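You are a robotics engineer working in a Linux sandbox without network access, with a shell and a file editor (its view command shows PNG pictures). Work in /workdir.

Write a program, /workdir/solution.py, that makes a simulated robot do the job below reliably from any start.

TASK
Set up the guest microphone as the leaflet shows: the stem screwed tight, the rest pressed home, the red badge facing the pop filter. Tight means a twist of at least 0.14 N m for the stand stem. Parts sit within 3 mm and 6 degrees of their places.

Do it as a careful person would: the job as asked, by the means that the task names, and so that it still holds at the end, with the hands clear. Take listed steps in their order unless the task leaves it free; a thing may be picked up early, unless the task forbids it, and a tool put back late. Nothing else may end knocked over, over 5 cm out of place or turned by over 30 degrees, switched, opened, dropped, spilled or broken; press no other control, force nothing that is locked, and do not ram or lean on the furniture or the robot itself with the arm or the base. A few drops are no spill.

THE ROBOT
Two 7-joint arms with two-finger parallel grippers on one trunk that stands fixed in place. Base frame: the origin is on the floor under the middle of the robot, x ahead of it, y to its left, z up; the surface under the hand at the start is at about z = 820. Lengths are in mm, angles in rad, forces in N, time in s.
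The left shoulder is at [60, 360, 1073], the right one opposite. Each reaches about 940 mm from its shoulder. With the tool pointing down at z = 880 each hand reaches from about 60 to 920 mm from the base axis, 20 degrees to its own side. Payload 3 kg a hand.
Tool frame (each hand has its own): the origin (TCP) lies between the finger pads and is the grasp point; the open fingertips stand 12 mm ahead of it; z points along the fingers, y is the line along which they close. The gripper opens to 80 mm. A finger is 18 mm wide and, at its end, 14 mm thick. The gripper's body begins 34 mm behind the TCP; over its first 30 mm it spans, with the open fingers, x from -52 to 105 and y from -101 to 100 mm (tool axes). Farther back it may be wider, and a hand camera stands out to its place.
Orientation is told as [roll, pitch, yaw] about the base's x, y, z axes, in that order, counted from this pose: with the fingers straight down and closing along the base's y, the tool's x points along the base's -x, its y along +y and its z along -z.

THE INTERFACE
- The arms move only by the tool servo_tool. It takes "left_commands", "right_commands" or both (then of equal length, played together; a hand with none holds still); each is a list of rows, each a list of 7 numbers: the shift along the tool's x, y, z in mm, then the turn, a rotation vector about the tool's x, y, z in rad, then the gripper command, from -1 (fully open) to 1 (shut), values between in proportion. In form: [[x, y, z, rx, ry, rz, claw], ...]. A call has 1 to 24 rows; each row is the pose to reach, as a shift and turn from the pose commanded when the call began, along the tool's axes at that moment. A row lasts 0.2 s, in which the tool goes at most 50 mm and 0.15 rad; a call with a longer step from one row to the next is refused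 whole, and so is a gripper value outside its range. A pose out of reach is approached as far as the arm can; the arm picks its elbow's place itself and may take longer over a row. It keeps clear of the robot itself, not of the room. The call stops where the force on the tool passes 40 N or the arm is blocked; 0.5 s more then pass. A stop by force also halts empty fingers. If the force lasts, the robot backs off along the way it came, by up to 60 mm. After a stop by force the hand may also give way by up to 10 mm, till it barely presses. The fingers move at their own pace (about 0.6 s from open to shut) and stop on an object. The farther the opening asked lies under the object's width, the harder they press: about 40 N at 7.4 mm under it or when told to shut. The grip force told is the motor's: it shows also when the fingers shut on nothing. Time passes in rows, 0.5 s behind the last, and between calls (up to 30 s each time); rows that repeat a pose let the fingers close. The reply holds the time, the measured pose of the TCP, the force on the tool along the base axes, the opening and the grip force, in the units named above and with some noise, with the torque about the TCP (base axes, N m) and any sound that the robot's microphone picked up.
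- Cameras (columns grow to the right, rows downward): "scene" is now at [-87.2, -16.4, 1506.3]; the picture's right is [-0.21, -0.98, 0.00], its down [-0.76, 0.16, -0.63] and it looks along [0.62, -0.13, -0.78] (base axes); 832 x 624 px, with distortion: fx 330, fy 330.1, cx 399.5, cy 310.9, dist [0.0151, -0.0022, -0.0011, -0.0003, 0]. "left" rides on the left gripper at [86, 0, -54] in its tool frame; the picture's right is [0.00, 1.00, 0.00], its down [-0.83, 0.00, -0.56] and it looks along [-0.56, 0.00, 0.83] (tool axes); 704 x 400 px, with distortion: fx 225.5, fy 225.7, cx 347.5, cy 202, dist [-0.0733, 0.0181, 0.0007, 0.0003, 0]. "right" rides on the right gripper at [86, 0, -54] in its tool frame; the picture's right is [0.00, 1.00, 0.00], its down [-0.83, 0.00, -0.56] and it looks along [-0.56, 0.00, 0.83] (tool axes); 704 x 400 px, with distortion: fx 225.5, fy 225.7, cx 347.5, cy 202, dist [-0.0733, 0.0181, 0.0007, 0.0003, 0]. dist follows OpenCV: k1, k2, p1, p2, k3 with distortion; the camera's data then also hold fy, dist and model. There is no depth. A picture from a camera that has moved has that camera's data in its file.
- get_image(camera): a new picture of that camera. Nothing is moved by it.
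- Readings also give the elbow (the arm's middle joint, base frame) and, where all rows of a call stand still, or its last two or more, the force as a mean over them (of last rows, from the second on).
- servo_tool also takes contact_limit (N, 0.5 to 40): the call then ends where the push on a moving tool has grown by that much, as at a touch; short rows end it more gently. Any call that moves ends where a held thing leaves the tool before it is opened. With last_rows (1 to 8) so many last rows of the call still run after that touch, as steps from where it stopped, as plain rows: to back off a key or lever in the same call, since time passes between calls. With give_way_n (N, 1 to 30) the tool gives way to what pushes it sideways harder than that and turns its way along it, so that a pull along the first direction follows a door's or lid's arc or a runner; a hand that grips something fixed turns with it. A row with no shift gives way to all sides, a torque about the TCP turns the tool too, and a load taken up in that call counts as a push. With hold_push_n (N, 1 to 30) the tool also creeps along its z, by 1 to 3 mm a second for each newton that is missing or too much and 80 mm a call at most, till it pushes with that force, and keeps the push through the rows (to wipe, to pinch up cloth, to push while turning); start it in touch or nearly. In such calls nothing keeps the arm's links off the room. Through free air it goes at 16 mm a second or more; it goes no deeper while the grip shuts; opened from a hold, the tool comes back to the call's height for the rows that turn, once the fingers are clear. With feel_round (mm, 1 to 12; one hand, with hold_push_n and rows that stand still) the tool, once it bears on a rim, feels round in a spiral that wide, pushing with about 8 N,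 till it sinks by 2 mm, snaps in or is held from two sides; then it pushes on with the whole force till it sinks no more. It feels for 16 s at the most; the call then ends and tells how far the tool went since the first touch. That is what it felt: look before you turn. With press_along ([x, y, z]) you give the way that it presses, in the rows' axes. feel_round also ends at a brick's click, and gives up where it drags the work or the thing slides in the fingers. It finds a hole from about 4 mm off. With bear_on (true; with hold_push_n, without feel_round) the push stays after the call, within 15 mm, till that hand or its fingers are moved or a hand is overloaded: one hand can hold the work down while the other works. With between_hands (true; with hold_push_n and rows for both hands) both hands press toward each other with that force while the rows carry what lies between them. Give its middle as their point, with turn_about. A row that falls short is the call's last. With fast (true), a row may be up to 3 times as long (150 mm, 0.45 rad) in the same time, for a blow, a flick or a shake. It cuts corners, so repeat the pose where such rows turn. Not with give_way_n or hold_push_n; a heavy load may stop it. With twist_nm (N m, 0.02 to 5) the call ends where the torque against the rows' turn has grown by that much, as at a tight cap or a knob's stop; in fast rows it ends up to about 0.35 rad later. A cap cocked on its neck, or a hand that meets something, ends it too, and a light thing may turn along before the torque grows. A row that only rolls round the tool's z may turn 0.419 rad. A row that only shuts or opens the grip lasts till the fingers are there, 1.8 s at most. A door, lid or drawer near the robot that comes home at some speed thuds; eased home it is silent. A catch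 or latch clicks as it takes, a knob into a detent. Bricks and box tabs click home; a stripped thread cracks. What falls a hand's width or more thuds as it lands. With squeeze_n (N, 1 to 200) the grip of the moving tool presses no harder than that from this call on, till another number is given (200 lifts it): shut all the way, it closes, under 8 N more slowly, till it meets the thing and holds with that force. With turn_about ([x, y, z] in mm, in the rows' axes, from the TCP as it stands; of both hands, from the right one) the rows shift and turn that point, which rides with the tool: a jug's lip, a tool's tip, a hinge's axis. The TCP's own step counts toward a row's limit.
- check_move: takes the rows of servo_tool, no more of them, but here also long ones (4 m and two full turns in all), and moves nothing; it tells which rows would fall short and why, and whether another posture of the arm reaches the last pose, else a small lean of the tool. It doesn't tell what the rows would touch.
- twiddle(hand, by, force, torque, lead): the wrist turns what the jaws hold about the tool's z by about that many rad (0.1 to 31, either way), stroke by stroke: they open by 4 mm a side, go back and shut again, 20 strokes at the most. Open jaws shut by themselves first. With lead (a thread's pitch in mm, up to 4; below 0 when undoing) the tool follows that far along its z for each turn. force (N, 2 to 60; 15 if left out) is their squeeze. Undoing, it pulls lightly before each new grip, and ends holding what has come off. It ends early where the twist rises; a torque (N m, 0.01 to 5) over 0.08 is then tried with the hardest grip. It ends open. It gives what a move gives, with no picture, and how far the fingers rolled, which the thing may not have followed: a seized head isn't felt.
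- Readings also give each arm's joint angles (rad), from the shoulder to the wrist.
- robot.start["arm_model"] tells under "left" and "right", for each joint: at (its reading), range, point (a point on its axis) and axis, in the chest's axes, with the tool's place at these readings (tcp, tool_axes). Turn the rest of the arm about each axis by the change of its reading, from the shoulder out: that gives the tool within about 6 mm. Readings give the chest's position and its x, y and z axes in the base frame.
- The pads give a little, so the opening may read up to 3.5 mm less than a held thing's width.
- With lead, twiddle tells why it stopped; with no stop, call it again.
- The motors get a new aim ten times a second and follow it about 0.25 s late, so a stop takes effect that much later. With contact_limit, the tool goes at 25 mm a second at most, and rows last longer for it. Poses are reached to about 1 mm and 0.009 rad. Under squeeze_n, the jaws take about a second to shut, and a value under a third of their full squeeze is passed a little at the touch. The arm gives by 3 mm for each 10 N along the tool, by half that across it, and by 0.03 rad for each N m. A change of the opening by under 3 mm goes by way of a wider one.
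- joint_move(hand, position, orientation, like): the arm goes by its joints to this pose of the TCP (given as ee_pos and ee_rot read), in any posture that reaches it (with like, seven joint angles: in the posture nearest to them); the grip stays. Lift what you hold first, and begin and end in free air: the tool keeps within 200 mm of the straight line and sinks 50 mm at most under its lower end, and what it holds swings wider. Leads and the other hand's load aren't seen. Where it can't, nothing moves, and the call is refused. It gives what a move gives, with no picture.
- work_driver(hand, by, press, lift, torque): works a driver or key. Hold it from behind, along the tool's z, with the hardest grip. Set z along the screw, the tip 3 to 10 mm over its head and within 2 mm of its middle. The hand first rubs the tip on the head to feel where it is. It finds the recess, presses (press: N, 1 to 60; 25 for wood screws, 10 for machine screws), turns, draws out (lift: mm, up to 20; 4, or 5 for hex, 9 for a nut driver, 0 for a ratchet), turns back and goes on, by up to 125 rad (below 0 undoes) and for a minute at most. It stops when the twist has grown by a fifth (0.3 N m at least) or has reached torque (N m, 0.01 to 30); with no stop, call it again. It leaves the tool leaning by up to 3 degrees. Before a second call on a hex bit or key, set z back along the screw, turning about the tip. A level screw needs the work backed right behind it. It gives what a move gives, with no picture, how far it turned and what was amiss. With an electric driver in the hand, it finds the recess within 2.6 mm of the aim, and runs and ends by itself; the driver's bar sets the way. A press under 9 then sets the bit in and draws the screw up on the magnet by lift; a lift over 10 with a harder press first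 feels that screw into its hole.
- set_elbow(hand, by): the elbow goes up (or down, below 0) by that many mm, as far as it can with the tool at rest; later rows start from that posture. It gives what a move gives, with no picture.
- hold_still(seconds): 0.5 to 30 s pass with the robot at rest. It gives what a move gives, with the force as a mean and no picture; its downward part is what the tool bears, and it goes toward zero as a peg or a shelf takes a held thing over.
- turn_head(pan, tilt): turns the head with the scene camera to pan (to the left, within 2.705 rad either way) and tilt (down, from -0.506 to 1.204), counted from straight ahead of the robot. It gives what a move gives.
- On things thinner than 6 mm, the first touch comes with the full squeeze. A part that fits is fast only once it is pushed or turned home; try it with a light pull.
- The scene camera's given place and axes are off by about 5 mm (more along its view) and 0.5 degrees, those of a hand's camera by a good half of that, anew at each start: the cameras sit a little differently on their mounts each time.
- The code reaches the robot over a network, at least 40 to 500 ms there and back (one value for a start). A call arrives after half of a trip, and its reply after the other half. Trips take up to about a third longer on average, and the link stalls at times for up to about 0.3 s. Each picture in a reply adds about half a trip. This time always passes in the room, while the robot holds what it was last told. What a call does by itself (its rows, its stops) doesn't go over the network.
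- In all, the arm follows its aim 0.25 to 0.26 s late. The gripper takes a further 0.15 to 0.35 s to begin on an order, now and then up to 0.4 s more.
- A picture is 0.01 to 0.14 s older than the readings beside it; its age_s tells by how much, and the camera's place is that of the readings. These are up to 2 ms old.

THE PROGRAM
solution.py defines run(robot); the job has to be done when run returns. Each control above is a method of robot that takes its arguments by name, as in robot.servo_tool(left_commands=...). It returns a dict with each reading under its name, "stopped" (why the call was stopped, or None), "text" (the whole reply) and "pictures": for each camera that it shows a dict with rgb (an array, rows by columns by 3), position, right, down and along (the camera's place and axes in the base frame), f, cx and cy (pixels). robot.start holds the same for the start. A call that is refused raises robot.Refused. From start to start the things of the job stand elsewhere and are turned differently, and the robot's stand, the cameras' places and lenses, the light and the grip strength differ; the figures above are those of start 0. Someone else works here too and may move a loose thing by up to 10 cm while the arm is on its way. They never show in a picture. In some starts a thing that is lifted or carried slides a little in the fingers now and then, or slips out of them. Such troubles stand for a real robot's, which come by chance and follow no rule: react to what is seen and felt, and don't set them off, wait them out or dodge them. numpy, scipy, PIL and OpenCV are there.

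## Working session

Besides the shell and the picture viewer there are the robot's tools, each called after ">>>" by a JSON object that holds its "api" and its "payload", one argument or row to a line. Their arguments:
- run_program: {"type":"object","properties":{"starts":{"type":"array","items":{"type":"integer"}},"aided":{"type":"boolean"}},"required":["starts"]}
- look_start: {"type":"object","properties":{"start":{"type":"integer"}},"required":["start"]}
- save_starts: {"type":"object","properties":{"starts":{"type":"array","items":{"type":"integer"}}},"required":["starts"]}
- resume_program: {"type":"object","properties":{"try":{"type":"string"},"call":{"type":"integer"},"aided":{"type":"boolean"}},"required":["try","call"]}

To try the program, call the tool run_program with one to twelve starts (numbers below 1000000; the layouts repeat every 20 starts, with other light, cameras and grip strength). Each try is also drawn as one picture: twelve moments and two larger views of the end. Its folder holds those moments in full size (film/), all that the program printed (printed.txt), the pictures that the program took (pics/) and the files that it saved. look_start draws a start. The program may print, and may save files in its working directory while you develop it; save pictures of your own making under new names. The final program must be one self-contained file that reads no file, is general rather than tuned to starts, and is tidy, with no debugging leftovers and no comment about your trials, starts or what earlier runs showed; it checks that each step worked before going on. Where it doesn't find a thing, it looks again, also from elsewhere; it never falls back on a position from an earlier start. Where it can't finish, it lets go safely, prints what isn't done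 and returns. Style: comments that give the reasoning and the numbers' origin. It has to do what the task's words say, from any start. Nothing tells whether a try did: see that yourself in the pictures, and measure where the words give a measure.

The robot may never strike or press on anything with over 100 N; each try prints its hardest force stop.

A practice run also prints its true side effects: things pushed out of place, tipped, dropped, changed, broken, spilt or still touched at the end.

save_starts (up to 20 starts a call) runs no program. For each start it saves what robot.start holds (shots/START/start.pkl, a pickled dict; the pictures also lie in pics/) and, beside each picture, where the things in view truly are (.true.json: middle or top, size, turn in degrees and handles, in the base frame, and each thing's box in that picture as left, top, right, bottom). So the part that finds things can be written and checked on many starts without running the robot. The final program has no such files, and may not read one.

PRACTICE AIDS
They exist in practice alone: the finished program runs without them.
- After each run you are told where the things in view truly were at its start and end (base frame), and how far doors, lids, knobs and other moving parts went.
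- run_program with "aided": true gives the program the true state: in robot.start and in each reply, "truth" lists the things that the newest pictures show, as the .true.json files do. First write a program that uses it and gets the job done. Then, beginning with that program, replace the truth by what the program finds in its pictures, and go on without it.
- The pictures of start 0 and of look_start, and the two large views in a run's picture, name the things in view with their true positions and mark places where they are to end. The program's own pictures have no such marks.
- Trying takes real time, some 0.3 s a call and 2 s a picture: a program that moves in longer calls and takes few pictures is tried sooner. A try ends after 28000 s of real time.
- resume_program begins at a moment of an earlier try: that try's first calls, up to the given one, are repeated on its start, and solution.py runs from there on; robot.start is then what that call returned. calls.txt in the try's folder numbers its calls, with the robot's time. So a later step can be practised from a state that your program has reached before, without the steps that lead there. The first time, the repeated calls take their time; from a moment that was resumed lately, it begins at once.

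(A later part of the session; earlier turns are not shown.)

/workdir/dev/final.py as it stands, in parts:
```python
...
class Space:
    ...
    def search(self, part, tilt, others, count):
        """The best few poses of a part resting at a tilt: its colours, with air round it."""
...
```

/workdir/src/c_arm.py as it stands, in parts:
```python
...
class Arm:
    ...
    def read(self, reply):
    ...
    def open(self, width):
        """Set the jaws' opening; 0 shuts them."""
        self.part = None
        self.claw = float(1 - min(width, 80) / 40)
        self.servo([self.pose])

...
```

>>> {"api": "run_program", "payload": {
  "starts": [111,112,114,115],
  "aided": true
}}

```text
start 111: the program ran to its end; ended at 891 s after 436 calls; force stops 0; side effects: none; picture: runs/028_start111/film.png
truly, at the start (base frame, mm): guest microphone middle [491.0, 76.0, 884.0], turned -47.0 degrees; stand stem middle [414.0, 47.0, 855.0], turned 156.0 degrees; shock mount middle [601.0, 61.0, 845.0], turned -90.0 degrees; foam hood middle [503.0, -249.0, 851.0], turned 41.0 degrees; pop filter middle [495.0, 192.0, 827.0], turned -89.0 degrees; teaspoon middle [470.0, 320.0, 827.0], turned -5.0 degrees; succulent middle [760.0, -130.0, 1374.0], turned -90.0 degrees; mug middle [480.0, 420.0, 867.0], turned 180.0 degrees; water jug middle [680.0, 330.0, 925.0], turned -90.0 degrees; leaflet middle [749.0, -65.0, 953.0], turned -90.0 degrees; tumbler middle [750.0, 200.0, 1368.0], turned -90.0 degrees; microphone foot middle [520.0, -65.0, 845.0], turned -90.0 degrees; tumbler middle [750.0, 100.0, 1368.0], turned -90.0 degrees; spray bottle trigger middle [272.0, -545.0, 1045.0], turned to -0.0 degrees (shut 0.0, open 20.0); script sheet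 middle [505.0, -620.0, 820.0], its own corners [[419.0, -715.0, 820.0], [565.0, -733.0, 821.0], [591.0, -525.0, 820.0], [444.0, -507.0, 820.0]], 100% lying open; mug middle [365.0, -560.0, 867.0], turned 110.0 degrees
truly, at the end (base frame, mm): guest microphone middle [491.0, 76.0, 884.0], turned -47.0 degrees; stand stem middle [517.0, -65.0, 882.0], turned -177.0 degrees; shock mount middle [540.0, -29.0, 860.0], turned -87.0 degrees; foam hood middle [503.0, -249.0, 851.0], turned 41.0 degrees; pop filter middle [495.0, 192.0, 827.0], turned -89.0 degrees; spray bottle trigger middle [272.0, -545.0, 1045.0], turned to -0.0 degrees (shut 0.0, open 20.0); mug middle [480.0, 420.0, 867.0], turned 180.0 degrees; spray bottle middle [235.0, -545.0, 955.0], turned 180.0 degrees; mug middle [365.0, -560.0, 867.0], turned 110.0 degrees; teaspoon middle [470.0, 320.0, 827.0], turned -5.0 degrees; water jug middle [680.0, 330.0, 925.0], turned -90.0 degrees; tumbler middle [230.0, -635.0, 866.0], turned -90.0 degrees; script sheet middle [505.0, -620.0, 820.0], its own corners [[419.0, -715.0, 820.0], [565.0, -733.0, 821.0], [591.0, -525.0, 820.0], [444.0, -507.0, 820.0]], 100% lying open; kettle switch middle [614.0, 612.0, 858.0], turned to 0.0 degrees (shut 0.0, open 14.0); coaster middle [355.0, -675.0, 823.0], turned -73.0 degrees
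truly, parts that move: spray bottle trigger turns from 0 (shut) to 20 (open) degrees: -0 at the start, -0 to -0 on the way, -0 at the end; kettle switch turns from 0 (shut) to 14 (open) degrees: 0 at the start, 0 to 0 on the way, 0 at the end; kettle lid turns from 0 (shut) to 82 (open) degrees: -0 at the start, -0 to -0 on the way, -0 at the end; cards drawer slides from 0 (shut) to 300 (open) mm: 0 at the start, 0 to 0 on the way, 0 at the end; on air switch turns from 0 (shut) to 24 (open) degrees: -0 at the start, -0 to -0 on the way, -0 at the end; cleaning drawer slides from 0 (shut) to 300 (open) mm: 0 at the start, 0 to 0 on the way, 0 at the end
Trying again: the shock mount is not firmly in the fingers.
Trying again: the fingers do not get round the shock mount.
Trying again: the fingers do not get round the shock mount.
Trying again: the fingers do not get round the shock mount.
Trying again: the fingers do not get round the shock mount.
Trying again: the fingers do not get round the shock mount.
Trying again: the fingers do not get round the shock mount.
Trying again: the fingers do not get round the shock mount.
Trying again: the fingers do not get round the shock mount.
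Trying again: the fingers do not get round the shock mount.
Trying again: the fingers do not get round the shock mount.
Trying again: the fingers do not get round the shock mount.
Not fitted: shock mount, microphone, foam hood, pop filter.

start 112: the program ran to its end; ended at 815 s after 410 calls; force stops 0; side effects: none; picture: runs/028_start112/film.png
truly, at the start (base frame, mm): guest microphone middle [458.0, 19.0, 884.0], turned -66.0 degrees; stand stem middle [412.0, -81.0, 855.0], turned 173.0 degrees; shock mount middle [538.0, 6.0, 845.0], turned -82.0 degrees; foam hood middle [432.0, -309.0, 851.0], turned 171.0 degrees; pop filter middle [523.0, 120.0, 827.0], turned -92.0 degrees; teaspoon middle [470.0, 270.0, 827.0], turned -5.0 degrees; water jug middle [680.0, 280.0, 925.0], turned -90.0 degrees; mug middle [480.0, 370.0, 867.0], turned 180.0 degrees; microphone foot middle [520.0, -115.0, 845.0], turned -90.0 degrees; leaflet middle [722.0, -157.0, 953.0], turned -89.0 degrees; spray bottle trigger middle [272.0, -595.0, 1045.0], turned to -0.0 degrees (shut 0.0, open 20.0); succulent middle [760.0, -180.0, 1374.0], turned -90.0 degrees; tumbler middle [750.0, 150.0, 1368.0], turned -90.0 degrees; tumbler middle [750.0, 50.0, 1368.0], turned -90.0 degrees; mug middle [365.0, -610.0, 867.0], turned 110.0 degrees; cards drawer middle [513.0, -86.0, 691.0], slid to 0.0 (shut 0.0, open 300.0)
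truly, at the end (base frame, mm): guest microphone middle [458.0, 19.0, 884.0], turned -66.0 degrees; stand stem middle [519.0, -117.0, 882.0], turned -150.0 degrees; shock mount middle [474.0, 64.0, 843.0], turned 177.0 degrees; foam hood middle [432.0, -309.0, 851.0], turned 171.0 degrees; pop filter middle [523.0, 120.0, 827.0], turned -92.0 degrees; spray bottle trigger middle [272.0, -595.0, 1045.0], turned to -0.0 degrees (shut 0.0, open 20.0); mug middle [480.0, 370.0, 867.0], turned 180.0 degrees; spray bottle middle [235.0, -595.0, 955.0], turned 180.0 degrees; teaspoon middle [470.0, 270.0, 827.0], turned -5.0 degrees; mug middle [365.0, -610.0, 867.0], turned 110.0 degrees; water jug middle [680.0, 280.0, 925.0], turned -90.0 degrees; kettle switch middle [614.0, 562.0, 858.0], turned to 0.0 degrees (shut 0.0, open 14.0); microphone foot middle [519.0, -117.0, 845.0], turned -89.0 degrees; tumbler middle [230.0, -685.0, 866.0], turned -90.0 degrees; mug middle [735.0, 505.0, 1369.0], turned -110.0 degrees; script sheet middle [505.0, -670.0, 820.0], its own corners [[419.0, -765.0, 820.0], [565.0, -783.0, 821.0], [591.0, -575.0, 820.0], [444.0, -557.0, 820.0]], 100% lying open
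truly, parts that move: spray bottle trigger turns from 0 (shut) to 20 (open) degrees: -0 at the start, -0 to -0 on the way, -0 at the end; cards drawer slides from 0 (shut) to 300 (open) mm: 0 at the start, 0 to 0 on the way, 0 at the end; kettle switch turns from 0 (shut) to 14 (open) degrees: 0 at the start, 0 to 0 on the way, 0 at the end; kettle lid turns from 0 (shut) to 82 (open) degrees: -0 at the start, -0 to -0 on the way, -0 at the end; on air switch turns from 0 (shut) to 24 (open) degrees: -0 at the start, -0 to -0 on the way, -0 at the end; cleaning drawer slides from 0 (shut) to 300 (open) mm: 0 at the start, 0 to 0 on the way, 0 at the end
Trying again: the shock mount is not where it was.
Trying again: the shock mount is not firmly in the fingers.
Trying again: the fingers do not get round the shock mount.
Trying again: the fingers do not get round the shock mount.
Trying again: the fingers do not get round the shock mount.
Trying again: the fingers do not get round the shock mount.
Trying again: the fingers do not get round the shock mount.
Trying again: the shock mount is not where it was.
Trying again: the fingers do not get round the shock mount.
Trying again: the fingers do not get round the shock mount.
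Trying again: the fingers do not get round the shock mount.
Trying again: the fingers do not get round the shock mount.
Not fitted: shock mount, microphone, foam hood, pop filter.

start 114: the program ran to its end; ended at 1015 s after 525 calls; force stops 12, the hardest at 53 N; side effects: none; picture: runs/028_start114/film.png
truly, at the start (base frame, mm): guest microphone middle [506.0, -198.0, 884.0], turned -76.0 degrees; stand stem middle [517.0, 261.0, 855.0], turned 80.0 degrees; shock mount middle [542.0, 68.0, 845.0], turned 135.0 degrees; foam hood middle [599.0, -265.0, 851.0], turned -115.0 degrees; pop filter middle [544.0, 183.0, 827.0], turned -88.0 degrees; water jug middle [730.0, 330.0, 925.0], turned -90.0 degrees; teaspoon middle [520.0, 320.0, 827.0], turned -5.0 degrees; mug middle [530.0, 420.0, 867.0], turned 180.0 degrees; microphone foot middle [570.0, -65.0, 845.0], turned -90.0 degrees; spray bottle trigger middle [322.0, -545.0, 1045.0], turned to -0.0 degrees (shut 0.0, open 20.0); tumbler middle [800.0, 200.0, 1368.0], turned -90.0 degrees; leaflet middle [799.0, -65.0, 953.0], turned -90.0 degrees; tumbler middle [800.0, 100.0, 1368.0], turned -90.0 degrees; mug middle [415.0, -560.0, 867.0], turned 110.0 degrees; spray bottle middle [285.0, -545.0, 955.0], turned -180.0 degrees; kettle base plug middle [908.0, 480.0, 980.0], turned -90.0 degrees
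truly, at the end (base frame, mm): guest microphone middle [488.0, -244.0, 841.0], turned -28.0 degrees; stand stem middle [569.0, -65.0, 882.0], turned 130.0 degrees; shock mount middle [569.0, -65.0, 929.0], turned 73.0 degrees; foam hood middle [599.0, -265.0, 851.0], turned -115.0 degrees; pop filter middle [544.0, 183.0, 827.0], turned -88.0 degrees; spray bottle trigger middle [322.0, -545.0, 1045.0], turned to -0.0 degrees (shut 0.0, open 20.0); spray bottle middle [285.0, -545.0, 955.0], turned -180.0 degrees; mug middle [530.0, 420.0, 867.0], turned 180.0 degrees; mug middle [415.0, -560.0, 867.0], turned 110.0 degrees; teaspoon middle [520.0, 320.0, 827.0], turned -5.0 degrees; tumbler middle [280.0, -635.0, 866.0], turned -90.0 degrees; water jug middle [730.0, 330.0, 925.0], turned -90.0 degrees; coaster middle [405.0, -675.0, 823.0], turned -73.0 degrees; script sheet middle [555.0, -620.0, 820.0], its own corners [[469.0, -715.0, 820.0], [616.0, -733.0, 821.0], [641.0, -525.0, 820.0], [494.0, -507.0, 820.0]], 100% lying open
truly, parts that move: spray bottle trigger turns from 0 (shut) to 20 (open) degrees: -0 at the start, -0 to -0 on the way, -0 at the end; cards drawer slides from 0 (shut) to 300 (open) mm: 0 at the start, 0 to 0 on the way, 0 at the end; on air switch turns from 0 (shut) to 24 (open) degrees: -0 at the start, -0 to -0 on the way, -0 at the end; stationery drawer slides from 0 (shut) to 300 (open) mm: 0 at the start, 0 to 0 on the way, 0 at the end; kettle switch turns from 0 (shut) to 14 (open) degrees: 0 at the start, 0 to 0 on the way, 0 at the end; spares drawer slides from 0 (shut) to 300 (open) mm: 0 at the start, 0 to 0 on the way, 0 at the end; cleaning drawer slides from 0 (shut) to 300 (open) mm: 0 at the start, 0 to 0 on the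 way, 0 at the end
Trying again: the shock mount is not firmly in the fingers.
Trying again: the shock mount had fallen over.
Trying again: the right hand was stopped on its way.
Trying again: the left hand was stopped on its way.
Trying again: the left hand was stopped on its way.
Trying again: the left hand was stopped on its way.
Trying again: the left hand was stopped on its way.
Trying again: the left hand was stopped on its way.
Trying again: the left hand was stopped on its way.
Trying again: the left hand was stopped on its way.
Trying again: the left hand was stopped on its way.
Trying again: the left hand was stopped on its way.
Trying again: the left hand was stopped on its way.
Trying again: the left hand was stopped on its way.
Not fitted: microphone, foam hood, pop filter.

start 115: the program ran to its end; ended at 396 s after 205 calls; force stops 0; side effects: jug was pushed out of place; picture: runs/028_start115/film.png
truly, at the start (base frame, mm): guest microphone middle [381.0, -197.0, 884.0], turned 99.0 degrees; stand stem middle [316.0, 70.0, 855.0], turned -66.0 degrees; shock mount middle [405.0, 60.0, 845.0], turned -80.0 degrees; foam hood middle [483.0, -279.0, 851.0], turned -123.0 degrees; pop filter middle [426.0, 169.0, 827.0], turned -94.0 degrees; tumbler middle [650.0, 100.0, 1368.0], turned -90.0 degrees; tumbler middle [650.0, 200.0, 1368.0], turned -90.0 degrees; microphone foot middle [420.0, -65.0, 845.0], turned -90.0 degrees; leaflet middle [649.0, -65.0, 953.0], turned -90.0 degrees; succulent middle [660.0, -130.0, 1374.0], turned -90.0 degrees; water jug middle [580.0, 330.0, 925.0], turned -90.0 degrees; mug middle [680.0, 370.0, 1369.0], turned 140.0 degrees; teaspoon middle [370.0, 320.0, 827.0], turned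 -5.0 degrees; mug middle [380.0, 420.0, 867.0], turned 180.0 degrees
truly, at the end (base frame, mm): guest microphone middle [381.0, -197.0, 884.0], turned 99.0 degrees; stand stem middle [420.0, -66.0, 882.0], turned 158.0 degrees; shock mount middle [498.0, 311.0, 843.0], turned 177.0 degrees; foam hood middle [483.0, -279.0, 851.0], turned -123.0 degrees; pop filter middle [426.0, 169.0, 827.0], turned -94.0 degrees; mug middle [380.0, 420.0, 867.0], turned 180.0 degrees; spray bottle trigger middle [172.0, -545.0, 1045.0], turned to -0.0 degrees (shut 0.0, open 20.0); teaspoon middle [368.0, 320.0, 827.0], turned 2.0 degrees; water jug middle [606.0, 385.0, 925.0], turned -101.0 degrees; mug middle [265.0, -560.0, 867.0], turned 110.0 degrees; spray bottle middle [135.0, -545.0, 955.0], turned -180.0 degrees; mug middle [680.0, 370.0, 1369.0], turned 140.0 degrees; kettle lid middle [611.0, 665.0, 1035.0], turned to -0.0 degrees (shut 0.0, open 82.0); mug middle [635.0, 555.0, 1369.0], turned -110.0 degrees; tumbler middle [650.0, 200.0, 1368.0], turned -90.0 degrees; kettle switch middle [513.0, 613.0, 858.0], turned to 0.0 degrees (shut 0.0, open 14.0)
truly, parts that move: kettle lid turns from 0 (shut) to 82 (open) degrees: -0 at the start, -0 to -0 on the way, -0 at the end; kettle switch turns from 0 (shut) to 14 (open) degrees: 0 at the start, 0 to 0 on the way, 0 at the end; spray bottle trigger turns from 0 (shut) to 20 (open) degrees: -0 at the start, -0 to -0 on the way, -0 at the end; on air switch turns from 0 (shut) to 24 (open) degrees: -0 at the start, -0 to -0 on the way, -0 at the end; cards drawer slides from 0 (shut) to 300 (open) mm: 0 at the start, 0 to 0 on the way, 0 at the end; cleaning drawer slides from 0 (shut) to 300 (open) mm: 0 at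 the start, 0 to 0 on the way, 0 at the end; stationery drawer slides from 0 (shut) to 300 (open) mm: 0 at the start, 0 to 0 on the way, 0 at the end
Trying again: the shock mount is not firmly in the fingers.
Trying again: the right hand does not reach its goal.
Trying again: the right hand does not reach its goal.
Trying again: the right hand does not reach its goal.
Trying again: no free way for the right hand.
Trying again: no free way for the right hand.
dev stop
```

```bash
cd /workdir && cat > dev/sum.py <<'EOF'
import sys,glob,re
for d in sorted(glob.glob('/workdir/runs/'+sys.argv[1]+'*')):
    L=open(d+'/trace.txt').read().split('\n'); print('==',d[-12:]); after=False; n=0
    for i,l in enumerate(L):
        if 'TROUBLE' in l: after=True
        if ' survey ' in l and after: print('   found L'+l.split(' L')[1].split()[0],re.sub(' +',' ',L[i+2])[:120]); after=False
        if 'TROUBLE' in l or 'INJECT' in l or 'stand_up' in l or 'False' in l or 'feel_ro' in l or (len(sys.argv)>2 and re.search(sys.argv[2],l)):
            print(re.sub(' +',' ',l)[:150]); n+=1
            if n>24: break
EOF
python3 dev/sum.py 028
```

```text
== 028_start111
 306.8 INJECT shock mount 35 T[536 -35 957] y-110 t0
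 310.0 TROUBLE the shock mount is not firmly in the fingers | shock mount T[540 -29 860] y-87 t70
   found L29  shock mount at [539.3 -28.9 860.1] tilt 67.7 spin 80.0 T[540 -29 860] y-87 t70
 375.4 TROUBLE the fingers do not get round the shock mount | shock mount T[540 -29 860] y-87 t70
   found L36  shock mount at [539.1 -28.4 860.4] tilt 68.1 spin 80.3 T[540 -29 860] y-87 t70
 426.8 TROUBLE the fingers do not get round the shock mount | shock mount T[540 -29 860] y-87 t70
   found L43  shock mount at [538.9 -28.6 860.6] tilt 68.4 spin 80.4 T[540 -29 860] y-87 t70
 478.0 TROUBLE the fingers do not get round the shock mount | shock mount T[540 -29 860] y-87 t70
   found L50  shock mount at [539.2 -28.6 860.3] tilt 68.7 spin 80.6 T[540 -29 860] y-87 t70
 526.1 TROUBLE the fingers do not get round the shock mount | shock mount T[540 -29 860] y-87 t70
   found L57  shock mount at [539.2 -28.8 860.4] tilt 67.7 spin 79.2 T[540 -29 860] y-87 t70
 576.3 TROUBLE the fingers do not get round the shock mount | shock mount T[540 -29 860] y-87 t70
   found L64  shock mount at [538.8 -28.7 860.4] tilt 69.0 spin 80.5 T[540 -29 860] y-87 t70
 627.4 TROUBLE the fingers do not get round the shock mount | shock mount T[540 -29 860] y-87 t70
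   found L71  shock mount at [539.2 -29. 860.3] tilt 69.4 spin 80.8 T[540 -29 860] y-87 t70
 680.2 TROUBLE the fingers do not get round the shock mount | shock mount T[540 -29 860] y-87 t70
   found L78  shock mount at [539.1 -28.5 860.1] tilt 68.3 spin 79.8 T[540 -29 860] y-87 t70
 731.4 TROUBLE the fingers do not get round the shock mount | shock mount T[540 -29 860] y-87 t70
   found L85  shock mount at [539.1 -28.5 860.3] tilt 67.6 spin 78.8 T[540 -29 860] y-87 t70
 781.0 TROUBLE the fingers do not get round the shock mount | shock mount T[540 -29 860] y-87 t70
   found L92  shock mount at [538.7 -28.8 860.6] tilt 68.9 spin 79.9 T[540 -29 860] y-87 t70
 834.0 TROUBLE the fingers do not get round the shock mount | shock mount T[540 -29 860] y-87 t70
   found L99  shock mount at [539. -28.6 859.9] tilt 69.6 spin 80.3 T[540 -29 860] y-87 t70
 883.0 TROUBLE the fingers do not get round the shock mount | shock mount T[540 -29 860] y-87 t70
== 028_start112
 291.4 TROUBLE the shock mount is not where it was | shock mount T[523 55 845] y-80 t0
   found L28  shock mount at [522.9 57. 845. ] tilt 0.0 spin 0.0 T[523 57 845] y-80 t0
 345.5 INJECT shock mount 4 T[519 -114 959] y-64 t0
 349.0 TROUBLE the shock mount is not firmly in the fingers | shock mount T[474 64 843] y177 t65
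   found L36  shock mount at [474.1 63.7 842.6] tilt 65.2 spin 95.7 T[474 64 843] y177 t65
 409.6 TROUBLE the fingers do not get round the shock mount | shock mount T[474 64 843] y177 t65
   found L43  shock mount at [474. 63.8 842.6] tilt 65.2 spin 95.9 T[474 64 843] y177 t65
 454.2 TROUBLE the fingers do not get round the shock mount | shock mount T[474 64 843] y177 t65
   found L50  shock mount at [474.3 63.6 842.6] tilt 65.2 spin 95.6 T[474 64 843] y177 t65
 496.6 TROUBLE the fingers do not get round the shock mount | shock mount T[474 64 843] y177 t65
   found L57  shock mount at [474.2 63.7 842.6] tilt 65.2 spin 95.7 T[474 64 843] y177 t65
 542.9 TROUBLE the fingers do not get round the shock mount | shock mount T[474 64 843] y177 t65
   found L64  shock mount at [474.2 63.7 842.6] tilt 65.2 spin 95.6 T[474 64 843] y177 t65
 590.0 TROUBLE the fingers do not get round the shock mount | shock mount T[474 64 843] y177 t65
   found L71  shock mount at [474.2 63.6 842.6] tilt 65.2 spin 95.5 T[474 64 843] y177 t65
 630.1 TROUBLE the shock mount is not where it was | shock mount T[474 64 843] y177 t65
   found L78  shock mount at [473.8 63.3 842.6] tilt 65.2 spin 94.8 T[474 64 843] y177 t65
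 673.6 TROUBLE the fingers do not get round the shock mount | shock mount T[474 64 843] y177 t65
   found L85  shock mount at [474. 63.8 842.7] tilt 65.2 spin 95.6 T[474 64 843] y177 t65
 723.5 TROUBLE the fingers do not get round the shock mount | shock mount T[474 64 843] y177 t65
   found L92  shock mount at [474.4 63.6 842.7] tilt 65.2 spin 95.8 T[474 64 843] y177 t65
 767.6 TROUBLE the fingers do not get round the shock mount | shock mount T[474 64 843] y177 t65
   found L99  shock mount at [474.1 63.4 842.7] tilt 65.2 spin 95.8 T[474 64 843] y177 t65
 810.1 TROUBLE the fingers do not get round the shock mount | shock mount T[474 64 843] y177 t65
== 028_start114
 305.1 INJECT shock mount 58 T[559 -5 957] y149 t0
 308.6 TROUBLE the shock mount is not firmly in the fingers | shock mount T[555 26 843] y170 t64
   found L30  shock mount at [554.5 26.1 843.8] tilt 64.6 spin -52.4 T[555 26 843] y170 t64
 383.2 stand_up shock mount #168 L32 T[479 54 845] y72 t0
 383.2 TROUBLE the shock mount had fallen over | shock mount T[479 54 845] y72 t0
   found L38  shock mount at [479.1 55.1 846.9] tilt 0.2 spin -148.5 T[479 54 845] y72 t0
 504.5 INJECT microphone 12 T[566 -75 1038] y-89 t0
 511.7 TROUBLE the right hand was stopped on its way | 
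   found L60  microphone at [ 487.9 -244.4 840.3] tilt 86.9 spin 9.5 T[488 -244 841] y-28 t87
 564.8 TROUBLE the left hand was stopped on its way | 
   found L67  microphone at [ 487.5 -245. 840.8] tilt 87.4 spin 5.0 T[488 -244 841] y-28 t87
 606.0 TROUBLE the left hand was stopped on its way | 
   found L73  microphone at [ 487.8 -245. 840.5] tilt 87.2 spin 6.8 T[488 -244 841] y-28 t87
 650.0 TROUBLE the left hand was stopped on its way | 
   found L80  microphone at [ 488.1 -244.6 840.2] tilt 87.0 spin 8.9 T[488 -244 841] y-28 t87
 696.8 TROUBLE the left hand was stopped on its way | 
   found L87  microphone at [ 487.8 -244.7 840.3] tilt 86.9 spin 9.5 T[488 -244 841] y-28 t87
 741.5 TROUBLE the left hand was stopped on its way | 
   found L94  microphone at [ 487.8 -244.7 840.9] tilt 87.0 spin 8.2 T[488 -244 841] y-28 t87
 786.2 TROUBLE the left hand was stopped on its way | 
   found L101  microphone at [ 487.8 -244.6 840.1] tilt 87.2 spin 6.5 T[488 -244 841] y-28 t87
 830.8 TROUBLE the left hand was stopped on its way | 
   found L108  microphone at [ 487.8 -244.9 840. ] tilt 87.2 spin 6.8 T[488 -244 841] y-28 t87
 876.3 TROUBLE the left hand was stopped on its way | 
   found L115  microphone at [ 488. -244.1 839.8] tilt 87.0 spin 8.9 T[488 -244 841] y-28 t87
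 923.1 TROUBLE the left hand was stopped on its way | 
   found L122  microphone at [ 487.8 -244.6 840.1] tilt 86.8 spin 9.7 T[488 -244 841] y-28 t87
 965.6 TROUBLE the left hand was stopped on its way | 
   found L129  microphone at [ 488.2 -244.7 840.2] tilt 87.1 spin 7.6 T[488 -244 841] y-28 t87
1008.6 TROUBLE the left hand was stopped on its way | 
== 028_start115
 249.5 INJECT shock mount 33 T[416 -36 959] y-54 t0
 252.8 TROUBLE the shock mount is not firmly in the fingers | shock mount T[498 311 843] y177 t65
   found L29  shock mount at [499. 312.3 841. ] tilt 64.3 spin 78.5 T[498 311 843] y177 t65
 295.8 TROUBLE the right hand does not reach its goal | 
   found L36  shock mount at [499. 311.8 841.1] tilt 64.3 spin 78.7 T[498 311 843] y177 t65
 335.1 TROUBLE the right hand does not reach its goal | 
   found L43  shock mount at [499.4 312.2 841.1] tilt 64.3 spin 78.6 T[498 311 843] y177 t65
 377.2 TROUBLE the right hand does not reach its goal | 
 391.7 TROUBLE no free way for the right hand | 
 394.5 TROUBLE no free way for the right hand | 
```

```bash
cd /workdir && python3 - <<'EOF'
import re
for run,t0,t1 in (('023_start100',380,385.1),('023_start110',337.5,340.6),('023_start117',514.5,535.6),('024_start102',755.4,758.6),('024_start117',60,62.8),('026_start101',445,447.8),('027_start109',46.8,47.8)):
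    print(run)
    try: L=open('runs/%s/all.txt'%run).read().split('\n')
    except: L=open('runs/%s/trace.txt'%run).read().split('\n')
    for l in L:
        m=re.match(r' *([\d.]+) ',l)
        if m and t0<=float(m[1])<=t1: 
            b=re.findall(r'\[[^\]]*\]',l); print('  ',m[1],b[:2],l.split(']')[-1][:110])
EOF
grep -E "stopped" runs/028_start114/all.txt | grep -v touch | head -3 | sed 's/  */ /g' | cut -c1-330; grep -B3 -m2 "the force on the tool passed\|blocked" runs/028_start114/all.txt | sed 's/  */ /g' | cut -c1-170
```

```text
023_start100
   380.2 ['[406.1, 78.6, 834.1]', '[   0.    0. -180.]']  
   381.1 ['[406.1, 78.5, 858.4]', '[   0.    0. -180.]']  
   382.6 ['[398.7, 24.5, 999.8]', '[  0.   0. 180.]']  
   385.0 ['[400.4, 23.6, 999.8]', '[ -0.  54. 179.]']  heard: thud stopped in row 9 (left hand): the held thing left the tool; the commanded pose is now the measure
023_start110
   337.6 ['[505.4, -196.4, 858.5]', '[-0. -0. 91.]']  
   338.4 ['[505.8, -196.8, 883.8]', '[-0. -0. 91.]']  
   340.5 ['[504.7, -194.9, 1087.6]', '[-0. -0. 91.]']  stopped in row 6 (right hand): the held thing left the tool; the commanded pose is now the measured one
023_start117
   514.6 ['[549.7, -66.5, 899.0]', '[  -1.   86. -174.]']  
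   515.9 ['[549.1, -66.4, 942.2]', '[   3.   86. -170.]']  heard: pop
   517.2 ['[556.4, -64.7, 937.3]', '[-130.   90.   49.]']  
   519.2 ['[556.1, -63.7, 923.3]', '[-135.   89.   45.]']  
   520.2 ['[555.1, -63.9, 924.4]', '[-134.   89.   46.]']  
   521.3 ['[554.7, -65.0, 925.7]', '[-170.   89.   10.]']  
   523.1 ['[557.1, -64.3, 923.2]', '[-162.   88.   16.]']  
   524.2 ['[557.7, -64.5, 924.2]', '[-166.   87.   12.]']  
   525.9 ['[554.3, -64.1, 924.8]', '[-173.   89.    3.]']  
   526.9 ['[554.2, -64.1, 924.5]', '[-169.   89.    8.]']  
   528.6 ['[554.6, -64.1, 917.6]', '[-170.   89.    7.]']  stopped in row 4 (left hand): touch
   531.8 ['[554.5, -64.4, 917.4]', '[-174.   89.    2.]']  
   535.5 ['[557.7, -61.8, 913.9]', '[-141.   89.   35.]']  stopped in row 3 (left hand): the held thing left the tool; the commanded pose is now the measured one
024_start102
   755.5 ['[643.1, 179.9, 834.0]', '[  0.  -1. 178.]']  
   756.4 ['[642.4, 180.7, 859.5]', '[  0.  -1. 178.]']  
   758.5 ['[643.0, 181.9, 1036.4]', '[  0.  -0. 178.]']  stopped in row 5 (left hand): the held thing left the tool; the commanded pose is now the measured one
024_start117
   60.1 ['[687.0, -172.7, 858.3]', '[-0.  1. 18.]']  
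   61.1 ['[685.6, -172.4, 882.8]', '[ 0.  1. 18.]']  
   62.7 ['[686.5, -171.6, 941.9]', '[ 0.  1. 18.]']  
026_start101
   445.1 ['[391.6, -262.9, 920.1]', '[-0.  0.  1.]']  
   446.1 ['[391.9, -263.9, 945.5]', '[-0.  0.  1.]']  
   447.7 ['[392.4, -264.2, 1065.3]', '[-0.  0.  1.]']  
027_start109
   46.9 ['[526.6, 43.4, 857.7]', '[ -0.   0. -24.]']  
   47.7 ['[525.2, 43.6, 881.3]', '[ -0.   0. -24.]']  
 244.1 #86 twiddle right by=3.0 [569.1, -65.0, 883.3] [ 0. -0. -37.] [ 0.8 0.4 -0.3 2.1 0.2 0.7 1. ] [208.9, -234.2, 1336.5] 37.9 0.1 [0.0, -0.8, -0.2] fingers rolled: 1.885 strokes: 3 stopped: the twist at the wrist rose to the torque asked for
 511.7 #256 servo_tool right [573.3, -62.5, 1071.2] [ 2. -1. -6.] [ 0.3 0.1 0.2 1.9 -0. 1.1 0.6] [170.3, -306.3, 1373.7] 35.6 22.4 [-0.3, -1.2, 6.5] stopped in row 1 (right hand): the force on the tool passed its limit at 47 N (the readings are from after the stop); the commanded pose is now the measured one
 515.6 #257 servo_tool right contact=10 [540.3, -127.7, 1072.3] [ 1. -0. 1.] [ 0.3 -0. 0.2 2.1 0. 1. 0.4] [119.8, -330.5, 1393.6] 0.0 14.9 [-0.2, 0.3, 0.3] heard: thud stopped in row 4 (right hand): the held thing left the tool; the commanded pose is now the measured one
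 508.3 #252 servo_tool right [569.7, -66.0, 1073.7] [-1. 0. -6.] [ 0.3 0.1 0.2 1.9 -0. 1.1 0.7] [169.4, -303.5, 1373.2] 35.5 22.9 [-0.2, -0.6, 1.2] 
 509.7 #254 servo_tool right [572.2, -65.2, 1070.2] [ 1. -0. -6.] [ 0.3 0.1 0.2 1.9 -0. 1.1 0.6] [166.3, -305.3, 1376.1] 36.3 23.1 [-1.0, 0.7, 21.0] 
 510.8 #255 servo_tool right [572.3, -62.7, 1068.6] [ 2. -0. -6.] [ 0.3 0.1 0.2 1.9 -0. 1.1 0.6] [168.8, -304.4, 1376.3] 36.7 23.1 [-0.9, 6.4, 35.2] 
 511.7 #256 servo_tool right [573.3, -62.5, 1071.2] [ 2. -1. -6.] [ 0.3 0.1 0.2 1.9 -0. 1.1 0.6] [170.3, -306.3, 1373.7] 35.6 22.4 [-0.3, -1.2, 6.5] stopped in row 1 (rig
--
 558.2 #277 servo_tool right [380.0, -381.5, 1138.4] [ 0. -0. -0.] [ 0. -0.8 -0.1 2.6 -0.1 1.3 -0. ] [-100.8, -370.5, 1357.2] 79.8 0.1 [-0.3, 1.0, 0.6] 
 562.1 #278 servo_tool left [512.8, -190.1, 984.6] [ 0. -20. -114.] [ 0.4 0.6 0.5 1.6 0.1 0.9 -1.2] [255.7, 231.1, 1298.0] 63.9 0.0 [1.3, -0.4, 0.5] 
 563.4 #279 servo_tool left [513.5, -191.2, 917.3] [ 2. -14. -114.] [ 0.5 0.6 0.4 1.6 -0. 0.8 -1.1] [261.9, 205.7, 1278.9] 63.9 0.0 [-3.0, -3.1, 30.8] 
 564.8 #281 servo_tool left [515.3, -190.4, 916.3] [ 1. -13. -114.] [ 0.5 0.7 0.4 1.6 -0. 0.8 -1.1] [261.7, 202.1, 1277.0] 63.9 0.0 [-4.8, -5.0, 2.6] stopped in row 2 (le
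```

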